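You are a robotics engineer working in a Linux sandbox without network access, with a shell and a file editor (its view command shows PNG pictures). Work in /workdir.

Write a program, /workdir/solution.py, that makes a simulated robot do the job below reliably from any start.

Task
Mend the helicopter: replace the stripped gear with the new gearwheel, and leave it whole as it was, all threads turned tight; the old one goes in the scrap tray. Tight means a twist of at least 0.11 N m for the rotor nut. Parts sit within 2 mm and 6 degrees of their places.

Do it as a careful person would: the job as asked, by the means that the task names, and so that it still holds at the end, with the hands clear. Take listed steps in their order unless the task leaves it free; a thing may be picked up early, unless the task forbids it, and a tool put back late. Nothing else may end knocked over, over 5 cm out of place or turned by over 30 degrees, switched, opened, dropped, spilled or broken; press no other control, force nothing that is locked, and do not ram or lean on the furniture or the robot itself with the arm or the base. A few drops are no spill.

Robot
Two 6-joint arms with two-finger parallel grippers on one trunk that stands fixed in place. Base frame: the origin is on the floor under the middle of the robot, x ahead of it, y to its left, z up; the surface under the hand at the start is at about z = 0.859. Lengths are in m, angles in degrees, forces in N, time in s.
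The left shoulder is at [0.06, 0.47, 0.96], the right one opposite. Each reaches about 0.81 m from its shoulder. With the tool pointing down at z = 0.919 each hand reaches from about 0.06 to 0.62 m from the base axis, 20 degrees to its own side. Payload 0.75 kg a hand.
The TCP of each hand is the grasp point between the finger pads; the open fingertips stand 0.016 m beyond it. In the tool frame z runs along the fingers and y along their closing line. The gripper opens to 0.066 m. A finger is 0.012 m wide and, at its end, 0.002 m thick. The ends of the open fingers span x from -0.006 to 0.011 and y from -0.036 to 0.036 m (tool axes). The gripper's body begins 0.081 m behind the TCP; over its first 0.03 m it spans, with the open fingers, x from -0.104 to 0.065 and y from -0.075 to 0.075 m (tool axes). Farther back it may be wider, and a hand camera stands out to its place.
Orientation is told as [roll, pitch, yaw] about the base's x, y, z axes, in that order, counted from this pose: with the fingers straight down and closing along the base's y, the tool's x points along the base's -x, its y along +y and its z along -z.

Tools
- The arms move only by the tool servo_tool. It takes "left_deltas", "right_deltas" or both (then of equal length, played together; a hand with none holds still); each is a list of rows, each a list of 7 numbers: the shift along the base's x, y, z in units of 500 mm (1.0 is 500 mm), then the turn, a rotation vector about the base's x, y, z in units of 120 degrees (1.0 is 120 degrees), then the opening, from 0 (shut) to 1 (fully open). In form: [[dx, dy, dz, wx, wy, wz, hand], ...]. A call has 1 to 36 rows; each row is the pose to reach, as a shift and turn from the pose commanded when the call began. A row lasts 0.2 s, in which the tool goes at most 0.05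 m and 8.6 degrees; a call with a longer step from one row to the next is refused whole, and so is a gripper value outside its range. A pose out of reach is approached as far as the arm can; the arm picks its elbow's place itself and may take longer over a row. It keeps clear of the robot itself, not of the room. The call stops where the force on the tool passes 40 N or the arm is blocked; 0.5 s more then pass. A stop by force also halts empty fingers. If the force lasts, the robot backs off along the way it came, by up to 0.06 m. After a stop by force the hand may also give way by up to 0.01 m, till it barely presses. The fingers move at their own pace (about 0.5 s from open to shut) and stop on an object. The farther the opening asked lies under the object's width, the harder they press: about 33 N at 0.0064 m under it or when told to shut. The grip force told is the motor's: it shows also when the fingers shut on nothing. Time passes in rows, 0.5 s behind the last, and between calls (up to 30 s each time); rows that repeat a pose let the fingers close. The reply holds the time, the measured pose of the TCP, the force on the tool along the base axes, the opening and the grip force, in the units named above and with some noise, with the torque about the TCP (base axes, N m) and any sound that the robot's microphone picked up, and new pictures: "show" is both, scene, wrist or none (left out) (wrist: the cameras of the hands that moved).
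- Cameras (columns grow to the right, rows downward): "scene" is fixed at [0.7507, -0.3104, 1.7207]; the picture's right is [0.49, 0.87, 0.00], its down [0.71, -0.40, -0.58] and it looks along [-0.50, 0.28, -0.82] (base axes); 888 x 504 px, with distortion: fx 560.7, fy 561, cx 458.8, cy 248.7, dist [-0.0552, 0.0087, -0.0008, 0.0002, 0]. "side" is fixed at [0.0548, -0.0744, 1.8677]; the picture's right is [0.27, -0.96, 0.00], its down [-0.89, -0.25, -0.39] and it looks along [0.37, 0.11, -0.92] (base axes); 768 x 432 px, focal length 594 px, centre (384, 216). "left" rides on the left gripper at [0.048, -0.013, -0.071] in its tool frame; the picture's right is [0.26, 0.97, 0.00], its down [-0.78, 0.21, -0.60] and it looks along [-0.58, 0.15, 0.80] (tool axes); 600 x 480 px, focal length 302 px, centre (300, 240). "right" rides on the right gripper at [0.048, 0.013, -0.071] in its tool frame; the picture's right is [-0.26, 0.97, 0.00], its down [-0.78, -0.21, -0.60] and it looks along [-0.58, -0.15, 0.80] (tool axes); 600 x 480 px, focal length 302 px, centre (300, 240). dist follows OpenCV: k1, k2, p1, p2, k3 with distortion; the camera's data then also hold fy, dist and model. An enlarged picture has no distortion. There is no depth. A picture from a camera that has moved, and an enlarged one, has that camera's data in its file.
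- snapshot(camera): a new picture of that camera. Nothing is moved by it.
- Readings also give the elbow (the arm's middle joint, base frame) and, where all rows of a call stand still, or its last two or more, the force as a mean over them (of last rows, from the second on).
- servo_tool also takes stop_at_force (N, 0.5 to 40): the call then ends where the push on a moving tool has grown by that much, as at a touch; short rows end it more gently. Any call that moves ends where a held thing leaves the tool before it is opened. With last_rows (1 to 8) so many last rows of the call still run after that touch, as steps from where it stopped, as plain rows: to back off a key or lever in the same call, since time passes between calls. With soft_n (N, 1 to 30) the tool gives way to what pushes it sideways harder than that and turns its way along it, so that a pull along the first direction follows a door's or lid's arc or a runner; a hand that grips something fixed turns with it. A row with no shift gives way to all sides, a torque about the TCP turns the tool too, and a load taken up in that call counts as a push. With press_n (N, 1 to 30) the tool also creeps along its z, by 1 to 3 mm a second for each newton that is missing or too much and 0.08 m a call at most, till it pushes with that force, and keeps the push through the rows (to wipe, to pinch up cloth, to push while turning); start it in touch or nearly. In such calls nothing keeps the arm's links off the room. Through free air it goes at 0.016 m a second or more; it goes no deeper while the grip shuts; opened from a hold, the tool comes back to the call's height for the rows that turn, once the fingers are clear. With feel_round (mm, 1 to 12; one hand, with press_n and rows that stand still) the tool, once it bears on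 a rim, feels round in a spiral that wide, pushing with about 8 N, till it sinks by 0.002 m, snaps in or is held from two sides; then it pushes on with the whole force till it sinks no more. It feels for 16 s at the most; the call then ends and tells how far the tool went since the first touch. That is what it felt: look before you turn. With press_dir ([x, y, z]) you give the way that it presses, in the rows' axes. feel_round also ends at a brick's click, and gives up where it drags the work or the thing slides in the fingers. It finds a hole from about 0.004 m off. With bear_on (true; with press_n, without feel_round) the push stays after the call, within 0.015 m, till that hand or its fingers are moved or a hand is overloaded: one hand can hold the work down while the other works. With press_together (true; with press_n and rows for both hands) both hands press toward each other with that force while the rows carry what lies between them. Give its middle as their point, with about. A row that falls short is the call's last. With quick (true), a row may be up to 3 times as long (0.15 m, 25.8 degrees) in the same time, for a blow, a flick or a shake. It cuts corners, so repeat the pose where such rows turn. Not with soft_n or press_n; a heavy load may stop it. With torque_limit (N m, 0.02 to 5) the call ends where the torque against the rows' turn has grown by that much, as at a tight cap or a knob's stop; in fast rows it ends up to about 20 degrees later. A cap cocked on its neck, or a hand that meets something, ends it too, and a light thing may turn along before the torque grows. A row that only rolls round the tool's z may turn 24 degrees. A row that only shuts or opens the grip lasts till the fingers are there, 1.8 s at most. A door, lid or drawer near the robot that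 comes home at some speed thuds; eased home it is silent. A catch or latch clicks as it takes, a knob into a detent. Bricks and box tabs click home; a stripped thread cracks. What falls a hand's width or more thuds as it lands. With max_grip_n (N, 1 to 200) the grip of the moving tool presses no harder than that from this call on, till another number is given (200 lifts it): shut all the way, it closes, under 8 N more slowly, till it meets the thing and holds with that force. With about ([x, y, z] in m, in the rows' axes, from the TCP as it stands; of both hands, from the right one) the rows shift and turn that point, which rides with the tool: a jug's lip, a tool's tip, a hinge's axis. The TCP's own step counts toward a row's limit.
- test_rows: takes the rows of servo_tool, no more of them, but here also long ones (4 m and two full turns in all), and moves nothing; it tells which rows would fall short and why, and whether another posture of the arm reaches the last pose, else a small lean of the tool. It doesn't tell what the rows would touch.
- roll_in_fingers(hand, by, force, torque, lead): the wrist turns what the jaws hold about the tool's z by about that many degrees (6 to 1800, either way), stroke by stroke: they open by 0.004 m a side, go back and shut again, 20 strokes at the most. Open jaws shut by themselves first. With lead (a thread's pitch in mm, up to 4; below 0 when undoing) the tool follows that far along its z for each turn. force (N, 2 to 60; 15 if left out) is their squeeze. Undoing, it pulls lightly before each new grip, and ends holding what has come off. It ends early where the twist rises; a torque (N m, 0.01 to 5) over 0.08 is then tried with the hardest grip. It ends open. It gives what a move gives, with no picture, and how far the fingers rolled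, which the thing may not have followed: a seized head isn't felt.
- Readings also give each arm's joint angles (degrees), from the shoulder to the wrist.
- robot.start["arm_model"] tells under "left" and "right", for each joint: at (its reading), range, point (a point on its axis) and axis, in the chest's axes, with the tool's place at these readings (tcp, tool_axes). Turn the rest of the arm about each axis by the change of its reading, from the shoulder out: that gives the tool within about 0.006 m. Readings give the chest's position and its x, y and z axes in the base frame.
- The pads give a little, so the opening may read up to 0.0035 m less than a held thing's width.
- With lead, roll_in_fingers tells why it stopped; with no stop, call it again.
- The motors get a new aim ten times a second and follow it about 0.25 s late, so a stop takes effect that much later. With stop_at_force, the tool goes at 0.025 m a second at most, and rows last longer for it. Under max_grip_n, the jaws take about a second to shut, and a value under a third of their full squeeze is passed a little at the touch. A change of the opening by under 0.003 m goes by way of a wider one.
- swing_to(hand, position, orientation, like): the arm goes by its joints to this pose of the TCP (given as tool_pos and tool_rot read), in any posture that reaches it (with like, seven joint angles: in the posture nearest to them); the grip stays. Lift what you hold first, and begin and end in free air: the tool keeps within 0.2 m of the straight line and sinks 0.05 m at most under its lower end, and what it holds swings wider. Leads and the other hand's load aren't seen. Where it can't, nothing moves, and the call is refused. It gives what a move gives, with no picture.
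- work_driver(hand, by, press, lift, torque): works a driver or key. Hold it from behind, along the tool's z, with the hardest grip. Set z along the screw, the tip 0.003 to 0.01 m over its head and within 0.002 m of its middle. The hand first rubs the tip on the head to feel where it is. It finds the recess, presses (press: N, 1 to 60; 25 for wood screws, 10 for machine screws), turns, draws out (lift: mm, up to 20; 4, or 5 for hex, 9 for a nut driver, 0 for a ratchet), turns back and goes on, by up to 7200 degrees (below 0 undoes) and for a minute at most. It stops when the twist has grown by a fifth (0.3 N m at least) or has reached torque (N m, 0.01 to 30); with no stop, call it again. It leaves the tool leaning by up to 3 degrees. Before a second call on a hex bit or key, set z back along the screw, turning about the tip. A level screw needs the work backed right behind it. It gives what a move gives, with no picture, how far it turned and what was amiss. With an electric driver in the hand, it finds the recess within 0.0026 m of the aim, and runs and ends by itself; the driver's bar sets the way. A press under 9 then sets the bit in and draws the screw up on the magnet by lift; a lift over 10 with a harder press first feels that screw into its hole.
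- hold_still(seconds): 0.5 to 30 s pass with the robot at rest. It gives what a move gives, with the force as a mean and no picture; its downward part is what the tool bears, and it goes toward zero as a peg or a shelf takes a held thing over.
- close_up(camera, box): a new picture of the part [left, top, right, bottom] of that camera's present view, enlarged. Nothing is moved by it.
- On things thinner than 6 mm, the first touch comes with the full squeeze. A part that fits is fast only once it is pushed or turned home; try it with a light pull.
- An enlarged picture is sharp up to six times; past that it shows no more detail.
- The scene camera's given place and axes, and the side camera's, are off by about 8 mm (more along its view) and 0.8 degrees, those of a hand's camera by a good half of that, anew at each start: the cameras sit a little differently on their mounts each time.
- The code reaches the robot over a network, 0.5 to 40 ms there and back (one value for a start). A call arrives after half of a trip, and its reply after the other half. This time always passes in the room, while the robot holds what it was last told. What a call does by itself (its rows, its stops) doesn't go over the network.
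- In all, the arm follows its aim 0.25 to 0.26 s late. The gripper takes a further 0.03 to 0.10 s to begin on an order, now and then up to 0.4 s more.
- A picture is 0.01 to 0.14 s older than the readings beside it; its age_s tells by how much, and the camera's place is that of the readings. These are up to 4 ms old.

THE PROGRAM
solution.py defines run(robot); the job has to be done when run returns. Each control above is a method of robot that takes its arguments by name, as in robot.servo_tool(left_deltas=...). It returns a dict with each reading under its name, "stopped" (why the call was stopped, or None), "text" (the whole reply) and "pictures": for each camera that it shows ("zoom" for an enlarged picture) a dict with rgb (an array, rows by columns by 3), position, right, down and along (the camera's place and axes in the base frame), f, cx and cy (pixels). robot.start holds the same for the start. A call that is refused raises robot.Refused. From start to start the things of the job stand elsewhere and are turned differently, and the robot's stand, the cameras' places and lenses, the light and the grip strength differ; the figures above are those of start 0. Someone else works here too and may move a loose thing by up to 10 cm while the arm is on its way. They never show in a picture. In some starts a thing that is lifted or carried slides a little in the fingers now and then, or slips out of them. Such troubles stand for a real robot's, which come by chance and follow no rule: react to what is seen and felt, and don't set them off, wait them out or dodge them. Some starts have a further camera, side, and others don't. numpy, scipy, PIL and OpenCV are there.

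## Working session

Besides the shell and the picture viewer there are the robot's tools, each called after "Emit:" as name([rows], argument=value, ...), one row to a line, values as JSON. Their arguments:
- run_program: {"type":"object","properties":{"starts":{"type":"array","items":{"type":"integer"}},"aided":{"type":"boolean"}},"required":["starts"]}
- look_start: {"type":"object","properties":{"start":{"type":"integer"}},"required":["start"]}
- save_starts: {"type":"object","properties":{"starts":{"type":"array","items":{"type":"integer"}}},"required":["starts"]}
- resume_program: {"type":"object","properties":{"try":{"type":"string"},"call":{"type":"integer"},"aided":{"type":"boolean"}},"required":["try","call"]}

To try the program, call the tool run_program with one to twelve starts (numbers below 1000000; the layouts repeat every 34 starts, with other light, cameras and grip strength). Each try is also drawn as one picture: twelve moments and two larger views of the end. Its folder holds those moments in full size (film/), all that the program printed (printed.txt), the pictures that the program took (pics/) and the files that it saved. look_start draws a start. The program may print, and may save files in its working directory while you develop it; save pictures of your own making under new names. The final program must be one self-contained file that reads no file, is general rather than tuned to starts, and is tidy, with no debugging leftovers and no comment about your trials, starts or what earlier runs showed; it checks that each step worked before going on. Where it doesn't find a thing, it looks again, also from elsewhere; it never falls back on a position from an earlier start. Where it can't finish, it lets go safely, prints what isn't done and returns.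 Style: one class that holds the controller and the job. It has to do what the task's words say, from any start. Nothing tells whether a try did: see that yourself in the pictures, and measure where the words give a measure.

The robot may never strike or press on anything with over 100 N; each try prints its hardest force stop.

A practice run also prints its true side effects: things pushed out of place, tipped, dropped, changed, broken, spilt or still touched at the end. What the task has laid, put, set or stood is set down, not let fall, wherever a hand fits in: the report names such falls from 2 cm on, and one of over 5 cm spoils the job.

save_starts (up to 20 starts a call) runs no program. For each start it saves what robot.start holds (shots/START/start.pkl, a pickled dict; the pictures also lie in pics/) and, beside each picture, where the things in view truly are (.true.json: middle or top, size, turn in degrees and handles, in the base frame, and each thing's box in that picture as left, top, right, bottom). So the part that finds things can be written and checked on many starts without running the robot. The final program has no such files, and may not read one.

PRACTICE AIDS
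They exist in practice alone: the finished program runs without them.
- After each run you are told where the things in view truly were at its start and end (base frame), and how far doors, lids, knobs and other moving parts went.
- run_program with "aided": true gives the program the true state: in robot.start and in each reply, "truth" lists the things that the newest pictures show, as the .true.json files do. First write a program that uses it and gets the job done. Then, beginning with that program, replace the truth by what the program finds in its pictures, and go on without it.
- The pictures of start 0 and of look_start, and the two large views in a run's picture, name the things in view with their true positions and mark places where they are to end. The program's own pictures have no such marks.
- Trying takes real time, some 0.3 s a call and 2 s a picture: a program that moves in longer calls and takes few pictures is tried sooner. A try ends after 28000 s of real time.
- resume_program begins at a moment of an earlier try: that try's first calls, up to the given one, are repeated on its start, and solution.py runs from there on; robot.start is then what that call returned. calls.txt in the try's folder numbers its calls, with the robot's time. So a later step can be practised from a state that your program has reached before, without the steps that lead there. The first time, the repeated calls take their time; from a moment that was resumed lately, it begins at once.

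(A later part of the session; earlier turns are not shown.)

```bash
cd /workdir; cat src/a_geometry.py src/b_shapes.py src/c_models.py src/d_pictures.py
```

```text
"""Replace the stripped main gear of a model helicopter.

Lengths are in mm and angles in radians, except where a name says degrees.
"""
from itertools import product
from types import SimpleNamespace

import cv2
import numpy as np
from numpy.linalg import inv, norm, solve
from scipy.spatial import ConvexHull
from scipy.spatial.transform import Rotation


# ---------------------------------------------------------------- poses

DOWN = np.diag([-1.0, 1.0, -1.0])
ZENITH = np.array([0.0, 0.0, 1e4])


def unit(v):
    return v / np.maximum(norm(v, axis=-1, keepdims=True), 1e-12)


def turn(vector):
    return cv2.Rodrigues(np.array(vector, float))[0]


def frame(place=(0, 0, 0), axes=np.eye(3)):
    pose = np.eye(4)
    pose[:3, :3], pose[:3, 3] = axes, place
    return pose


def upright(place=(0, 0, 0), degrees=0.0):
    return frame(place, turn([0, 0, np.radians(degrees)]))


def pointing_down(place, degrees=0.0, lean=0.0):
    """A tool pose; lean tips the fingers the way that the hand camera looks."""
    return upright(place, degrees) @ frame(axes=turn([0, -np.radians(lean), 0]) @ DOWN)


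def tipped(degrees, old=0.0, new=0.0):
    """A turn about the x axis that brings the point at height old to height new."""
    return frame((0, 0, new), turn([np.radians(degrees), 0, 0])) @ frame((0, 0, -old))


def carry(pose, points):
    return np.asarray(points, float) @ pose[:3, :3].T + pose[:3, 3]


def twist(step):
    return frame(step[:3], turn(step[3:]))


def gap(goal, pose):
    """Shift and rotation vector, along the base axes, from pose to goal."""
    rotation = Rotation.from_matrix(goal[:3, :3] @ pose[:3, :3].T)
    return np.r_[goal[:3, 3] - pose[:3, 3], rotation.as_rotvec()]


def moved(pose, step):
    return frame(pose[:3, 3] + step[:3], turn(step[3:]) @ pose[:3, :3])


def raised(pose, height):
    return frame((0, 0, height)) @ pose


def adjoint(pose):
    axes = pose[:3, :3]
    return np.block([[axes, np.cross(pose[:3, 3], axes.T).T], [np.zeros((3, 3)), axes]])


def polar(radius, degrees):
    return carry(upright(degrees=degrees), (radius, 0, 0))


def heading(pose):
    return np.degrees(np.arctan2(-pose[0, 1], pose[1, 1]))


def tilt(pose):
    return np.degrees(np.arccos(np.clip(pose[2, 2], -1, 1)))


def wrap(degrees, period=360.0):
    return (degrees + period / 2) % period - period / 2


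def spread(mm, degrees):
    return np.r_[np.broadcast_to(mm, 3), np.radians(np.broadcast_to(degrees, 3))]


# ---------------------------------------------------------------- arms

JOINTS = [0, 1, 3, 4, 5, 6]
STIFFNESS = np.array([43.0, 265.0, 227.0, 10.0, 37.0, 10.4])  # N m a radian


def make_arm(start, side):
    model = start["arm_model"][side]
    chest = frame(np.array(start["chest position"]) * 1e3, np.array(start["chest axes"]).T)
    axes = Rotation.from_matrix(np.array(model["tool_axes"]).T).as_matrix()
    points = carry(chest, np.array(model["point"])[JOINTS] * 1e3)
    home = chest @ frame(np.array(model["tcp"]) * 1e3, axes)
    shoulder, elbow, wrist = points[[1, 2, 4]]
    return SimpleNamespace(
        at=np.radians(model["at"])[JOINTS], points=points, home=home,
        axes=unit(np.array(model["axis"])[JOINTS] @ chest[:3, :3].T),
        shoulder=shoulder, span=0.989 * (norm(elbow - shoulder) + norm(wrist - elbow)),
        hand=norm(home[:3, 3] - wrist), joints=None, aim=None, width=None, opening=1.0,
        offset=np.zeros(6), trim=np.zeros(6), way=np.zeros(6), astray=False)


def forward(arm, joints):
    """The tool's pose, and each joint's screw about the base origin."""
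    pose, axes, points = np.eye(4), [], []
    for axis, point, angle in zip(arm.axes, arm.points, joints - arm.at):
        axes.append(pose[:3, :3] @ axis)
        points.append(carry(pose, point))
        rotation = turn(axis * angle)
        pose = pose @ frame(point - rotation @ point, rotation)
    return pose @ arm.home, np.hstack([np.cross(points, axes), axes]).T


def backward(arm, goal, joints):
    """The joint angles, near the given ones, that come closest to the goal."""
    scale = np.array([1, 1, 1, 200, 200, 200.0])
    for _ in range(40):
        pose, screws = forward(arm, joints)
        error = gap(goal, pose) * scale
        if np.abs(error).max() < 0.005:
            break
        slope = adjoint(frame(-pose[:3, 3])) @ screws * scale[:, None]
        step = solve(slope.T @ slope + 4 * np.eye(6), slope.T @ error)
        joints = joints + step * min(1, 0.3 / np.abs(step).max())
        joints[2] = max(joints[2], np.radians(8))
    return joints


def aim_for(arm, joints):
    """The pose to command so that, for all their sag and friction, the joints read these angles."""
    wrist = carry(forward(arm, joints)[0], (0, 0, -arm.hand))
    lever = norm((wrist - arm.shoulder)[:2]) / 400
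    sag = np.radians([0.04, 1.25 * lever - 0.36, 0.6, 0, 0, 0]) + arm.trim
    friction = np.radians([0.22, 0.12 + 0.55 * lever, 0.5, 0.18, 0.2, 0.38])
    return forward(arm, joints - sag + friction * arm.way)[0]


def azimuth(arm, place):
    x, y = place[:2] - arm.shoulder[:2]
    return np.degrees(np.arctan2(y, x))


def wrist_roll(arm, pose):
    """Degrees by which a tool pose is turned out of the arm's own plane."""
    return wrap(heading(pose) - azimuth(arm, pose[:3, 3]))


def headroom(arm, pose):
    """How far the tool could rise from a pose before the arm is stretched out."""
    wrist = carry(pose, (0, 0, -arm.hand)) - arm.shoulder
    return np.sqrt(max(arm.span ** 2 - wrist[:2] @ wrist[:2], 0)) - wrist[2]


def overbend(arm, pose):
    """The turn that a tool pose needs so that the wrist does not bend to its stop."""
    reach = carry(pose, (0, 0, -arm.hand)) - arm.shoulder
    forearm = turn(unit(np.cross((0, 0, 1), reach)) * np.arccos(min(norm(reach) / arm.span, 1))) @ unit(reach)
    excess = np.arccos(forearm @ pose[:3, 2]) - np.radians(121)
    return np.r_[0, 0, 0, unit(np.cross(pose[:3, 2], forearm)) * max(excess, 0)]

# ---------------------------------------------------------------- shapes

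def piece(points=(), along=(0, 0, 1), bulge=0.0, solids=()):
    """Samples of visible edges, and the convex solids that hide what lies behind them.

    A sample with a bulge lies on the axis of a round rod and stands for its outline.
    """
    points = np.array(points, float).reshape(-1, 3)
    return SimpleNamespace(
        points=points, along=unit(np.broadcast_to(np.array(along, float), points.shape)),
        bulge=np.broadcast_to(bulge, len(points)), solids=list(solids))


def join(*pieces):
    return piece(np.vstack([p.points for p in pieces]), np.vstack([p.along for p in pieces]),
                 np.concatenate([p.bulge for p in pieces]), sum((p.solids for p in pieces), []))


def line(a, b, count, bulge=0.0):
    a, b = np.array(a, float), np.array(b, float)
    return piece(a + (np.arange(count)[:, None] + 0.5) / count * (b - a), b - a, bulge)


def path(corners, count):
    return join(*(line(a, b, count) for a, b in zip(corners, corners[1:])))


def rod(a, b, radius, count):
    return join(line(a, b, count, radius), line(a, b, count, -radius))


def ring(z, radius, count, x=0.0, y=0.0):
    angle = (np.arange(count) + 0.5) * 2 * np.pi / count
    c, s = np.cos(angle), np.sin(angle)
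    return piece(np.c_[x + radius * c, y + radius * s, z + 0 * c], np.c_[-s, c, 0 * c])


def ball(centre, radius):
    return join(*(rod(centre - way, centre + way, radius, 1) for way in ring(0, 0.1, 10).points[:5]))


def solid(corners):
    corners = np.array(corners, float)
    faces = ConvexHull(corners).equations
    faces = faces[np.unique(faces.round(4), axis=0, return_index=True)[1]]
    return piece(solids=[SimpleNamespace(corners=corners, faces=faces)])


def box(xs, ys, zs):
    return solid([(x, y, z) for x in xs for y in ys for z in zs])


def drum(low, high, radius, x=0.0, y=0.0):
    return solid(np.vstack([ring(z, radius, 16, x, y).points for z in (low, high)]))


def disc(low, high, radius, count):
    return join(ring(low, radius, count), ring(high, radius, count), drum(low, high, radius))


def posed(shape, pose):
    return join(piece(carry(pose, shape.points), shape.along @ pose[:3, :3].T, shape.bulge),
                *(solid(carry(pose, body.corners)) for body in shape.solids))


def bulk(shape):
    """Points that together span the shape."""
    return np.vstack([shape.points] + [body.corners for body in shape.solids])


def outline(shape, eye):
    sight = eye - shape.points
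    sight -= shape.along * (sight * shape.along).sum(1, keepdims=True)
    near = np.clip(np.abs(shape.bulge) / np.maximum(norm(sight, axis=1), 1e-6), 0, 1)
    sight = unit(sight)
    aside = np.cross(shape.along, sight) * (shape.bulge * np.sqrt(1 - near ** 2))[:, None]
    return shape.points + aside + sight * (np.abs(shape.bulge) * near)[:, None]


def hidden(shape, points, eye, skin):
    """Which points lie behind the shape's solids, shrunk by skin."""
    result = np.zeros(len(points), bool)
    for faces in (body.faces for body in shape.solids):
        slope = (eye - points) @ faces[:, :3].T
        slope[np.abs(slope) < 1e-9] = 1e-9
        cross = -(points @ faces[:, :3].T + faces[:, 3] + skin) / slope
        enter = np.where(slope < 0, cross, 0).max(1, initial=0)
        result |= enter < np.where(slope > 0, cross, 1).min(1, initial=1)
    return result


MAST_TOP, PIN_TOP, THREAD_TOP, THREAD_FOOT, TRAY_FLOOR = 141.0, 80.0, 137.5, 132.0, 4.0


def finger_shape(side):
    """One finger in the tool's axes, its pad at y = 0."""
    far, near, back = (-1.14, 0, 16), (8.7, 0, 16), (8.7, side * 1.7, 16)
    far_root, back_root = (-15.1, side * 3.8, -24), (16.8, side * 19.2, -24)
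    return join(
        line(far, near, 6), line(far, far_root, 14), line(back, back_root, 14),
        solid([far, near, back, (-1.14, side * 1.7, 16), far_root, back_root,
               (16.8, side * 3.8, -24), (-15.1, side * 19.2, -24)]),
        solid([(x, side * y, -24) for x in (-15.1, 16.8) for y in (3.8, 19.2)]
              + [(x, side * y, -60) for x in (-20, 22) for y in (4, 34)]))


def body_shape():
    """The airframe: the origin is on the bench under the mast, the nose along +y."""
    canopy = [(0, 62, 64), (10, 62, 61), (18, 62, 53), (20, 62, 43), (10, 62, 25), (0, 80, 64),
              (12, 80, 60), (22, 80, 43), (10, 80, 22), (12, 115, 38), (0, 131, 33)]
    flank = [(62, 21), (62, 52), (-64, 52), (-64, 36), (-40, 21)]
    pieces = [
        rod((0, -70, 42.2), (0, -240, 42.2), 4.1, 16), box((-2.8, 2.8), (-240, -64), (39.4, 45)),
        box((-16, 4), (-280, -235), (15, 90)),
        rod((0, 0, 54), (0, 0, 131), 2.95, 12), ring(MAST_TOP, 2, 8), drum(52, MAST_TOP, 2.8),
        line((-13.8, -63.9, 52), (13.8, -63.9, 52), 5), ring(60, 4.2, 10, 0, 37),
        solid([(x, y, z) for x in (-14, 14) for y, z in flank]),
        solid([(s * x, y, z) for s in (1, -1) for x, y, z in canopy])]
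    for s in (1, -1):
        pieces += [
            rod((s * 40, -55, 2.5), (s * 40, 68, 2.5), 2.5, 14),
            line((s * 13.8, -63.9, 52), (s * 13.8, 60, 52), 14),
            line((s * 13.8, -40, 20.7), (s * 13.8, 60, 20.7), 10),
            line((s * 13.8, -63.9, 36), (s * 13.8, -40, 20.7), 3),
            rod((0, s * 52, 54), (0, s * 52, 68), 4.5, 3), drum(52, 70, 4.5, 0, s * 52),
            ring(70, 4.5, 10, 0, s * 52), ring(PIN_TOP, 2.2, 6, 0, s * 52),
            path([(s * x, 62.5, z) for x, z in [(0, 64.4), (10.4, 61.4), (18.2, 52.8), (20.5, 43)]], 3),
            path([(s * x, 80, z) for x, z in [(0, 63.7), (10.9, 60.7), (19, 52)]], 3)]
        for y in (-32.3, 45.6):
            pieces += [rod((s * 17, y, 22.2), (s * 29, y, 19.9), 2, 2),
                       rod((s * 31, y, 19), (s * 38, y, 10.3), 2, 2)]
    return join(*pieces)


def gear_shape():
    holes = [ring(7.2, 4.45, 8, x, y) for x, y, _ in ring(0, 20.4, 6).points]
    return join(ring(0, 31.7, 30), ring(7.2, 31.7, 30), drum(0, 7.2, 30.5),
                disc(7.2, 17, 9.9, 16), ring(17, 3.3, 8), *holes)


def bridge_shape():
    pieces = [box((-10, 10), (-58, 58), (0, 4.8)), disc(4.8, 14, 10, 16), ring(14, 3.35, 8)]
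    for s in (1, -1):
        pieces += [line((s * 10, -54, z), (s * 10, 54, z), 14) for z in (0, 4.8)]
        pieces += [path([(x, s * y, 4.8) for x, y in [(-10, 56.2), (-6.2, 60.1), (6.2, 60.1), (10, 56.2)]], 2),
                   ring(4.8, 2.8, 6, 0, s * 52.1)]
    return join(*pieces)


def swashplate_shape():
    links = [join(ball(end, 2.2), rod(end * (0.81, 0.81, 1), end * (0.9, 0.9, 1), 1.0, 2))
             for end in ring(6.8, 20.9, 6).points[::2]]
    return join(disc(2.4, 10.8, 16.8, 24), ring(16, 13, 20), drum(12.5, 16, 13),
                ring(18, 8, 14), ring(0, 8, 14), drum(0, 18, 8), ring(18, 3.35, 8), ring(0, 3.35, 8), *links)


def head_shape():
    blade = [(6.5, 34), (-4, 34), (-15.5, 60), (-15.5, 168), (0, 176), (6.5, 172)]
    pieces = [rod((0, 0, 1), (0, 0, 16), 8.9, 4), disc(0, 30, 8.9, 16), ring(30, 3.35, 8)]
    for s in (1, -1):
        grip = [(4.7, 10), (4.7, 35.7), (-4.7, 35.7), (-4.7, 10)]
        paddle = [(53.9, 9.35), (77.8, 9.35), (77.8, -9.35), (53.9, -9.35), (53.9, 9.35)]
        pieces += [
            path([(x, s * y, 26.1) for x, y in grip], 4), box((-4.7, 4.7), (s * 5, s * 35.7), (18, 26.1)),
            path([(s * x, y, 9.4) for x, y in paddle], 4), box((s * 54, s * 78), (-9.4, 9.4), (6.8, 9.4)),
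            solid([(s * x, s * y, z) for z in (21, 23) for x, y in blade])]
        pieces += [line((x, s * 10, 18), (x, s * 34, 18), 4) for x in (4.7, -4.7)]
        pieces += [line((s * x, s * 62, 22.2), (s * x, s * 160, 22.2), 10) for x in (6.5, -15.45)]
        pieces += [line((s * 6.5, s * y, 23.2), (-s * 15.45, s * y, 23.2), 4) for y in (150.6, 160.8)]
    return join(*pieces)


def nut_shape():
    return join(disc(4.6, 13, 12.65, 24), ring(13, 3.4, 10), rod((0, 0, 5), (0, 0, 12), 12.65, 2),
                disc(0, 4.6, 6.7, 14), ring(0, 3.4, 10), rod((0, 0, 0), (0, 0, 4.6), 6.7, 2))


def tray_shape():
    wall = join(line((55, -44, 26), (55, 44, 26), 10), line((52, -44, 26), (52, 44, 26), 10),
                line((55, -44, 0), (55, 44, 0), 6), box((52, 55), (-52, 52), (0, 26)))
    return join(*(posed(wall, upright(degrees=degrees)) for degrees in (0, 90, 180, 270)))


def room_for_hand(points, width):
    """How far points, given in the tool's axes, keep from the sides of the fingers, the gripper and its camera."""
    x, y, z = points.T
    up = np.clip(16 - z, 0, 76)
    # x from, x to, half breadth, lowest z
    sections = [(-4 - 0.35 * up, 12 + 0.2 * up, width / 2 + 4.5 + 0.44 * up, 16),
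                (-30, 30, 75, -76), (-104, 65, 50, -81), (25, 88, 42, -52)]
    return min(np.max([back - x, x - front, np.abs(y) - half], axis=0)[z < bottom + 6].min(initial=25)
               for back, front, half, bottom in sections)


def thing(shape, colour, paint, period, **more):
    """paint: points that show the colour; period: degrees of turn after which it looks the same."""
    more.setdefault("top", ring(bulk(shape)[:, 2].max(), 4, 12).points)
    return SimpleNamespace(shape=shape, bulk=bulk(shape), colour=colour, paint=paint, period=period, **more)


def gear(colour):
    return thing(gear_shape(), colour, ring(7.2, 13.5, 12).points, 60,
                 seat=52, grip=9.5, across=20, square=False, leans=(0, 10, 20, 30), top=ring(7.2, 25, 24).points)


def nut_lying(quarters, middle, period, grip):
    """The nut tipped over by quarter turns; middle is the height of its knurled rim's centre."""
    return thing(posed(nut_shape(), tipped(90 * quarters, 8.8, middle)), "red", ring(middle + 3, 4, 8).points, period,
                 seat=132, grip=grip, across=25, square=quarters == 1, leans=(0,), quarters=quarters, middle=middle)


def swashplate_lying(pose, face, grip):
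    """face is the height of the blue plate's upper side."""
    return thing(posed(swashplate_shape(), pose), "blue", ring(face, 15.3, 12).points, 120,
                 seat=84, grip=grip, across=33.6, square=True, leans=(0, 10, 20))


def bridge_lying(pose, face):
    return thing(posed(bridge_shape(), pose), "plain", line((0, -48, face), (0, 48, face), 8).points, 180,
                 seat=70, grip=3.0, across=20, square=True, leans=(0, 10, 20), top=[(0, -45, face), (0, 45, face)])


UPTURNED = {"swashplate": swashplate_lying(frame((0, 0, 18), DOWN), 15.6, 4.5),
            "bridge": bridge_lying(frame((0, 0, 14), DOWN), 14)}
NUTS = (nut_lying(0, 8.8, 20, 2.5), nut_lying(1, 12.65, 360, 3.3), nut_lying(2, 4.2, 20, 0.8))

# seat: the height of a part's foot on the mast; grip: that of the fingertips over its foot;
# across: its width there; square: the jaws must close along its x; leans: how the hand may lean;
# top: where a fingertip can press on it without tipping it.
THINGS = {
    "helicopter": thing(body_shape(), "yellow", line((-9, 71, 63), (9, 71, 63), 5).points, 360),
    "scrap tray": thing(tray_shape(), "red", ring(26, 25, 8).points, 90),
    "old gear": gear("yellow"),
    "new gear": gear("plain"),
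    "bridge": bridge_lying(np.eye(4), 5),
    "swashplate": swashplate_lying(np.eye(4), 10.8, 3.5),
    "rotor head": thing(head_shape(), "blue", [(0, y, 26.1) for y in (-25, -20, -15, 15, 20, 25)], 180,
                        seat=102, grip=14, across=18, square=True, leans=(0, 10)),
    "nut": NUTS[0],
}
FINGERS = {f"{side} finger {s}": SimpleNamespace(shape=finger_shape(s)) for side in ("left", "right") for s in (1, -1)}
FINGERTIP, FINGER_HEEL = np.array([3.0, 0.0, 16.0]), np.array([8.7, 0.0, 16.0])
STACK = ("old gear", "bridge", "swashplate", "rotor head", "nut")
UNDER_NUT = ("new gear", *STACK[1:-1])
PARTS = ("new gear", *STACK)

# ---------------------------------------------------------------- pictures

def camera_pose(picture):
    axes = np.array([picture["right"], picture["down"], picture["along"]]).T
    return frame(np.array(picture["position"]) * 1e3, Rotation.from_matrix(axes).as_matrix())


def make_view(picture, camera):
    rgb, f = picture["rgb"], picture["f"]
    centre = np.array([picture["cx"], picture["cy"]]) - 0.5
    if picture.get("dist") is not None:
        lens = np.array([[f, 0, centre[0]], [0, picture.get("fy", f), centre[1]], [0, 0, 1]])
        ideal = np.array([[f, 0, centre[0]], [0, f, centre[1]], [0, 0, 1]])
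        rgb = cv2.undistort(rgb, lens, np.array(picture["dist"], float), None, ideal)
    r, g, b = cv2.split(np.log(cv2.GaussianBlur(rgb.astype(np.float32), (0, 0), 0.9) + 40))
    tones = np.dstack([(r + g + b) / 3, r - g, 0.7 * ((r + g) / 2 - b)])
    bright = tones[..., 0] >= np.percentile(tones[..., 0], 70)
    tones -= np.median(tones[bright], axis=0)
    return SimpleNamespace(camera=camera, rgb=rgb, tones=tones, f=f, centre=centre,
                           size=np.array(rgb.shape[1::-1]), open=np.ones(rgb.shape[:2], np.uint8))


def project(view, points):
    return view.centre + view.f * points[..., :2] / np.maximum(points[..., 2:], 1e-3)


def sample(image, pixels, border=cv2.BORDER_REPLICATE):
    pixels = pixels.astype(np.float32)
    return cv2.remap(image, pixels[..., 0], pixels[..., 1], cv2.INTER_LINEAR, borderMode=border)


def steps_along(view, pixels, normals, reach):
    """The strongest colour steps along each normal: their offsets in pixels, and weights."""
    offsets = np.arange(-reach - 2.0, reach + 2.5)
    rays = pixels[:, None] + offsets[None, :, None] * normals[:, None]
    aside = normals[:, None, ::-1] * [1, -1]
    profile = sum(sample(view.tones, rays + k * aside) for k in (-1.5, 0, 1.5)) / 3
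    slope = norm(profile[:, 2:] - profile[:, :-2], axis=2) / 2
    a, b, c = slope[:, :-2], slope[:, 1:-1], slope[:, 2:]
    peaks = np.where((b > a) & (b >= c), b, 0)
    places = offsets[2:-2] + np.clip((a - c) / np.minimum(2 * (a - 2 * b + c), -1e-9), -0.5, 0.5)
    best = np.argsort(-peaks, axis=1)[:, :4]
    peaks = np.take_along_axis(peaks, best, 1)
    weights = np.clip((peaks - 0.008) / 0.03, 0, 1) * (0.5 + 0.5 * np.clip(peaks / 0.15, 0, 1))
    return np.take_along_axis(places, best, 1), weights


def tint(tones, colour):
    """How much, from 0 to 1, the tones are of a colour; the bright bench counts as white."""
    red, yellow = tones[..., 1], tones[..., 2]
    amounts = {"red": red / 0.35, "blue": -yellow / 0.18, "yellow": (yellow - np.abs(red) / 2) / 0.12,
               "plain": 1.5 - np.hypot(red, yellow) / 0.12}
    return np.clip(amounts[colour], 0, 1)


def direction(normals):
    return np.round(np.arctan2(normals[:, 1], normals[:, 0]) / (np.pi / 8)).astype(int) % 8


def edge_maps(tones, width):
    """For eight directions, how much like an edge the picture is about each pixel."""
    gx, gy = cv2.Sobel(tones, -1, 1, 0) / 8, cv2.Sobel(tones, -1, 0, 1) / 8
    xx, xy, yy = (gx * gx).sum(2), (gx * gy).sum(2), (gy * gy).sum(2)
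    strength = np.clip((np.sqrt(xx + yy) - 0.008) / 0.04, 0, 1)
    maps = []
    for angle in np.arange(8) * np.pi / 8:
        c, s = float(np.cos(angle)), float(np.sin(angle))
        edge = ((c * c * xx + 2 * c * s * xy + s * s * yy) / (xx + yy + 1e-9)) ** 3 * strength
        edge = cv2.GaussianBlur(cv2.dilate(edge, np.ones((2 * width + 1,) * 2)), (0, 0), max(width, 0.7))
        maps.append(edge - 0.7 * cv2.blur(edge, (41, 41)))
    return np.array(maps)
```

```bash
cd /workdir; cat src/e_class.py
```

```text
# ---------------------------------------------------------------- controller and job

SIDES = ("left", "right")
OTHER = dict(zip(SIDES, SIDES[::-1]))
BENCH = 868.0  # nominal height of the work board
DEPTHS = (0, 18, 36)  # how far under it a part is sought, for it may have fallen over the front edge
CRUISE = 168.0  # fingers and loads travel this high over it
LIGHT_GRIP, GRIP, FIRM_GRIP = 6.0, 25.0, 200.0  # N: to carry, to draw off or fit, to turn the nut
GAPE, SQUEEZE = 16.0, 8.5  # how much wider than a part the jaws open round it, and how much narrower they press
STROKE = 300.0  # degrees that the wrist turns the nut in one grip
THREAD_TURNS = 6.0  # from the nut's seat to where it comes off
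TIGHT, JAM = 0.11, 0.08  # N m: the twist that is asked, and one that a free nut never needs
SWERVES = (0, 11, -11)  # degrees round the shoulder between views of one thing
TIPPING = (-38, 42)  # degrees that the hand leans before and after it tips a part over
ASIDES = [(0, 0)] * 2 + [polar(radius, angle)[:2] for radius in (0.9, 1.6) for angle in (0, 180, 90, 270)]
MAP_LOW, MAP_SIZE, MAP_GRAIN = np.array([180.0, -500.0]), np.array([180, 520]), 3.0


def mark(chart, points, value):
    """Set the cells of a map of the bench that lie under the hull of the points."""
    cells = ((points[:, :2] - MAP_LOW) / MAP_GRAIN).round().astype(np.int32)
    cv2.fillConvexPoly(chart, cv2.convexHull(cells), value)


class Mechanic:
    """Keeps one estimate of arms, cameras and things, moves by it, and does the repair."""

    def __init__(self, robot):
        self.robot = robot
        self.random = np.random.default_rng(0)
        self.arms = {side: make_arm(robot.start, side) for side in SIDES}
        self.things = {**THINGS, **FINGERS}
        self.nodes = {}
        self.doubt = np.zeros((0, 0))
        self.take_readings(robot.start)
        for side, arm in self.arms.items():
            arm.mount = inv(forward(arm, arm.joints)[0]) @ camera_pose(robot.start["pictures"][side])
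            self.distrust(side)
        self.refresh_hands()
        self.place("scene camera", None, camera_pose(robot.start["pictures"]["scene"]), spread(8, 0.8))
        self.bench = BENCH
        self.bare = np.zeros(MAP_SIZE[::-1], bool)
        self.working, self.calibrated = "left", set()
        self.mishaps = 0
        self.home = None
        self.nut_turns = 0.0
        self.twists = []

    # ------------------------------------------------------------ the estimate

    def place(self, name, parent, pose, sigma):
        """Put a thing at a pose in its parent's frame, forgetting what was known of it."""
        if name in self.nodes:
            slot = self.nodes[name].slot
        else:
            slot = slice(len(self.doubt), len(self.doubt) + 6)
            self.doubt = np.pad(self.doubt, (0, 6))
        self.nodes[name] = SimpleNamespace(parent=parent, pose=pose, slot=slot)
        self.doubt[slot, :] = self.doubt[:, slot] = 0
        self.loosen(name, sigma)

    def loosen(self, name, sigma):
        slot = self.nodes[name].slot
        self.doubt[slot, slot] += np.diag(sigma ** 2)

    def distrust(self, side):
        """Forget what is known of the errors in an arm's readings and its camera's mount."""
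        self.arms[side].offset[:] = 0
        self.place(f"{side} arm", None, None, np.radians([1.0, 0.6, 0.6, 2.5, 2.5, 2.5]))
        self.place(f"{side} camera", side, self.arms[side].mount, spread(4, 0.5))

    def stand(self, name, pose, mm, degrees, height=0.0):
        """Believe a thing to stand upright on the bench, under a pose."""
        place = (*pose[:2, 3], self.bench + height)
        self.place(name, None, upright(place, heading(pose)), spread((mm, mm, 1), (0.1, 0.1, degrees)))

    def suppose(self, name, pose):
        """Believe a thing to stand somewhere near a pose; at the board's edge a part may lie lower."""
        brink = name in PARTS and pose[0, 3] < self.front_edge() + 30
        self.stand(name, pose, 12, 4, brink * min(pose[2, 3] - self.bench, 0))
        self.loosen(name, spread((0, 0, 8 if brink else 2), 0))

    def lost(self, name):
        slot = self.nodes[name].slot
        return self.doubt[slot, slot][0, 0] > 10 ** 2

    def spin(self, name, degrees):
        node, change = self.nodes[name], adjoint(upright(degrees=-degrees))
        node.pose = node.pose @ upright(degrees=degrees)
        self.doubt[node.slot] = change @ self.doubt[node.slot]
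        self.doubt[:, node.slot] = self.doubt[:, node.slot] @ change.T

    def thread(self, name, height, degrees=0.0):
        """Believe a part to be on the mast."""
        self.place(name, "helicopter", upright((0, 0, height), degrees), spread(0.2, (0.2, 0.2, 1)))

    def on_mast(self, name):
        return inv(self.pose("helicopter")) @ self.pose(name)

    def load(self, side):
        return (self.group(side)[1:] or [None])[0]

    def chain(self, name):
        """A thing's pose in the base frame, and the twist that each unknown gives it."""
        if name is None:
            return np.eye(4), np.zeros((6, len(self.doubt)))
        node = self.nodes[name]
        pose, slopes = self.chain(node.parent)
        if node.pose is None:
            arm = self.arms[name.split()[0]]
            pose, slopes[:, node.slot] = forward(arm, arm.joints + arm.offset)
        else:
            pose = pose @ node.pose
            slopes[:, node.slot] = adjoint(pose)
        return pose, slopes

    def pose(self, name):
        return self.chain(name)[0]

    def group(self, name):
        """A thing and the parts that sit on it."""
        return [name] + [n for n in THINGS if n in self.nodes and self.nodes[n].parent == name]

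    def correct(self, step):
        for name, node in self.nodes.items():
            if node.pose is None:
                self.arms[name.split()[0]].offset += step[node.slot]
            else:
                node.pose = node.pose @ twist(step[node.slot])

    def remember(self):
        return ({name: SimpleNamespace(**vars(node)) for name, node in self.nodes.items()},
                [arm.offset.copy() for arm in self.arms.values()], self.doubt.copy(), dict(self.things))

    def recall(self, memory):
        nodes, offsets, doubt, things = memory
        self.nodes = {name: SimpleNamespace(**vars(node)) for name, node in nodes.items()}
        self.doubt, self.things = doubt.copy(), dict(things)
        for arm, offset in zip(self.arms.values(), offsets):
            arm.offset = offset.copy()

    # ------------------------------------------------------------ seeing

    def photograph(self, camera):
        reply = self.robot.snapshot(camera=camera)
        return make_view(reply["pictures"][camera], f"{camera} camera")

    def enlarge(self, view, point, times):
        half = view.size / times / 2
        middle = np.clip(project(view, carry(inv(self.pose(view.camera)), point)), half, view.size - half)
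        corners = np.r_[middle - half, middle + half].tolist()
        reply = self.robot.close_up(camera=view.camera.split()[0], box=corners)
        return make_view(reply["pictures"]["zoom"], view.camera)

    def edges_in_sight(self, view, name, alone=False):
        """Where the edges of a thing should show, and how they move with the unknowns."""
        shape, (pose, slopes) = self.things[name].shape, self.chain(name)
        camera, camera_slopes = self.chain(view.camera)
        eye, to_camera = camera[:3, 3], inv(camera)
        local = outline(shape, carry(inv(pose), eye))
        points = carry(pose, local)
        seen = carry(to_camera, points)
        pixels = project(view, seen)
        along = project(view, carry(to_camera @ pose, local + 0.1 * shape.along)) - pixels
        good = (seen[:, 2] > 10) & (norm(along, axis=1) * seen[:, 2] / view.f > 0.03)
        if not alone:
            good &= (pixels > 3).all(1) & (pixels < view.size - 4).all(1)
        for other in [name] if alone else [n for n in self.nodes if n in self.things]:
            into = inv(self.pose(other))
            apart = not self.nodes[name].parent and other not in self.group(name)
            skin = -1.0 if "finger" in other and other != name else -2.0 if apart else 0.35
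            good[good] = ~hidden(self.things[other].shape, carry(into, points[good]), carry(into, eye), skin)
        points, seen, normals = points[good], seen[good], unit(along[good])[:, ::-1] * [-1, 1]
        pull = np.c_[normals, -(normals * seen[:, :2]).sum(1) / seen[:, 2]] * (view.f / seen[:, 2:])
        pull = pull @ camera[:3, :3].T
        return SimpleNamespace(local=local[good], pixels=pixels[good], normals=normals,
                               slopes=np.c_[pull, np.cross(points, pull)] @ (slopes - camera_slopes))

    def fit(self, views, names, widths=(4, 2.5, 1.5, 1.0), head_start=None):
        """Refine the estimate so that the things' edges fall on edges in the views."""
        total = np.zeros(len(self.doubt)) if head_start is None else head_start.copy()
        self.correct(total)
        identity, firmness = np.eye(len(total)), np.zeros_like(self.doubt)
        for width in widths:
            found = [(view, self.edges_in_sight(view, name)) for view in views for name in names]
            found = [(e.slopes, *steps_along(view, e.pixels, e.normals, int(3 * width + 2)))
                     for view, e in found if len(e.pixels)]
            if not found:
                return
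            slopes, offsets, weights = (np.vstack(column) for column in zip(*found))
            sigma = np.clip(1.5 * np.sqrt((slopes @ self.doubt * slopes).sum(1)), 1.0, width)
            step = np.zeros_like(total)
            for _ in range(4):
                left = offsets - (slopes @ step)[:, None]
                share = weights * np.exp(-0.5 * (left / sigma[:, None]) ** 2)
                mass = share.sum(1)
                miss = (share * left).sum(1) / (mass + 1e-9) + slopes @ (step + total)
                trust = mass / (mass + 0.15) / (1.8 * sigma) ** 2
                firmness = slopes.T @ (slopes * trust[:, None])
                step = solve(identity + self.doubt @ firmness, self.doubt @ (slopes.T @ (trust * miss))) - total
            self.correct(step)
            total += step
        self.doubt = solve(identity + self.doubt @ firmness, self.doubt)
        self.doubt = (self.doubt + self.doubt.T) / 2

    def evidence(self, view, name):
        """For each sample of a thing's edges, how well it shows where it is believed to be."""
        if not hasattr(view, "sharp"):
            view.sharp = edge_maps(view.tones, 0)
        edges = self.edges_in_sight(view, name)
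        u, v = np.round(edges.pixels).astype(int).T
        return view.sharp[direction(edges.normals), v, u]

    def match(self, view, names):
        scores = np.concatenate([self.evidence(view, name) for name in names])
        return scores.sum() / max(len(scores), 25)

    def coloured(self, view, name):
        """Whether a small loose part shows its colour where it is believed to be; others pass by shape."""
        about = self.things[name]
        if name not in PARTS or name == "rotor head" or self.nodes[name].parent:
            return True
        return tint(self.tones_at(view, name, about.paint), about.colour).mean() > 0.2

    def tones_at(self, view, name, points):
        pixels = project(view, carry(inv(self.pose(view.camera)) @ self.pose(name), points))
        return sample(view.tones, pixels[None])[0]

    def sight_heading(self, view, name):
        """Try every heading of a part against a view, and keep one that shows clearly better."""
        period, scores = self.things[name].period, []
        for _ in range(period // 2):
            scores.append(self.match(view, [name]))
            self.spin(name, 2)
        best = 2 * np.argmax(scores) * (max(scores) > scores[0] + 0.025)
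        self.spin(name, wrap(best, period) - period)

    def sight_face(self, view):
        """The swashplate has a grey ring on top: where that is as blue as its plate, it lies upside down."""
        name = "swashplate"
        inner, outer = (-self.tones_at(view, name, points)[:, 2]
                        for points in (ring(16, 10.5, 12).points, self.things[name].paint))
        about = UPTURNED[name] if np.median(inner) > 0.5 * np.percentile(outer, 75) else THINGS[name]
        if about is not self.things[name]:
            self.things[name] = about
            self.loosen(name, spread(2, 0))
            self.fit([view], [name])

    def sight_boss(self, view):
        """Either way up the nut has the same outline: see whether its boss is on top."""
        memory, score, about = self.remember(), self.evidence(view, "nut").sum(), self.things["nut"]
        other = self.things["nut"] = NUTS[2 - about.quarters]
        self.nodes["nut"].pose = self.nodes["nut"].pose @ frame((0, 0, about.middle - other.middle))
        self.fit([view], ["nut"])
        if self.evidence(view, "nut").sum() < score + 3:
            self.recall(memory)

    def guesses(self, view, names, count=3):
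        """Likely corrections of the estimate, found by trying many against the view's edges."""
        if not hasattr(view, "soft"):
            view.soft = edge_maps(view.tones, 2)
        (pose, slopes), (camera, camera_slopes) = self.chain(names[0]), self.chain(view.camera)
        edges = [self.edges_in_sight(view, name, alone=len(names) == 1) for name in names]
        points = np.vstack([carry(inv(pose) @ self.pose(n), e.local) for n, e in zip(names, edges)])
        layers = direction(np.vstack([e.normals for e in edges]))
        if len(points) < 10:
            return []
        some = self.random.permutation(len(points))[:160]
        points, layers = points[some].astype(np.float32), layers[some]
        slopes = inv(adjoint(pose)) @ (slopes - camera_slopes)
        covariance = slopes @ self.doubt @ slopes.T + np.diag(spread(0.05, 0.02) ** 2)
        root, seen = np.linalg.cholesky(covariance), inv(camera) @ pose
        maps = np.pad(view.soft, ((0, 0), (1, 1), (1, 1)))

        def score(draws):
            steps = draws @ root.T
            axes = (seen[:3, :3] @ Rotation.from_rotvec(steps[:, 3:]).as_matrix()).astype(np.float32)
            spots = points @ axes.transpose(0, 2, 1) + carry(seen, steps[:, :3])[:, None].astype(np.float32)
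            pixels = np.clip(project(view, spots) + 1.5, 0, view.size + 1).astype(np.int32)
            return maps[layers, pixels[..., 1], pixels[..., 0]].mean(1) - 0.002 * (draws ** 2).sum(1)

        draws = self.random.normal(size=(12000, 6)) * 1.3
        scores = np.concatenate([score(some) for some in np.split(draws, 6)])
        best = np.argsort(-scores)[:40]
        draws, scores = draws[best], scores[best]
        for stride in (0.4, 0.25, 0.15, 0.1, 0.06, 0.03):
            trials = draws[:, None] + stride * self.random.normal(size=(len(draws), 40, 6))
            trials[:, 0] = draws
            scores = score(trials.reshape(-1, 6)).reshape(len(draws), -1)
            draws, scores = trials[np.arange(len(draws)), scores.argmax(1)], scores.max(1)
        chosen = []
        for step in draws[np.argsort(-scores)] @ root.T:
            pixels = project(view, carry(seen @ twist(step), points))
            if len(chosen) < count and all(np.median(norm(pixels - p, axis=1)) > 4 for _, p in chosen):
                chosen.append((step, pixels))
        return [self.doubt @ slopes.T @ solve(covariance, step) for step, _ in chosen]

    def lock(self, view, names):
        """Search widely for things that stand together, keep the best fit and rate it."""
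        memory = self.remember()
        results = [(0.0, memory)]
        for guess in self.guesses(view, names):
            self.fit([view], names, head_start=guess)
            results.append((self.match(view, names), self.remember()))
            self.recall(memory)
        score, memory = max(results, key=lambda result: result[0])
        self.recall(memory)
        return score

    def sight_fingers(self, side):
        """Find how the hand camera is mounted from the dark outline of the fingers."""
        view = self.photograph(side)
        light = cv2.GaussianBlur(view.tones[..., 0], (0, 0), 1.5)
        camera = self.nodes[view.camera]
        fingers, points, normals = [f"{side} finger 1", f"{side} finger -1"], [], []
        for name in fingers:
            edges = self.edges_in_sight(view, name, alone=True)
            seen = inv(camera.pose) @ self.nodes[name].pose
            inside = project(view, carry(seen, [3, 6 * int(name.split()[-1]), -4]))
            outward = np.sign(((edges.pixels - inside) * edges.normals).sum(1))
            points.append(carry(seen, edges.local))
            normals.append(edges.normals * outward[:, None])
        grid = np.stack(np.meshgrid(*[np.arange(-12, 12.1)] * 3), -1).reshape(-1, 3)
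        pixels, normals = project(view, np.vstack(points) - grid[:, None]), np.vstack(normals)
        contrast = sample(light, pixels + 4 * normals) - sample(light, pixels - 4 * normals)
        guess = np.zeros(len(self.doubt))
        guess[camera.slot][:3] = grid[np.clip(contrast, -0.6, 0.6).mean(1).argmax()]
        self.fit([view], fingers, head_start=guess)
        return self.match(view, fingers)
```

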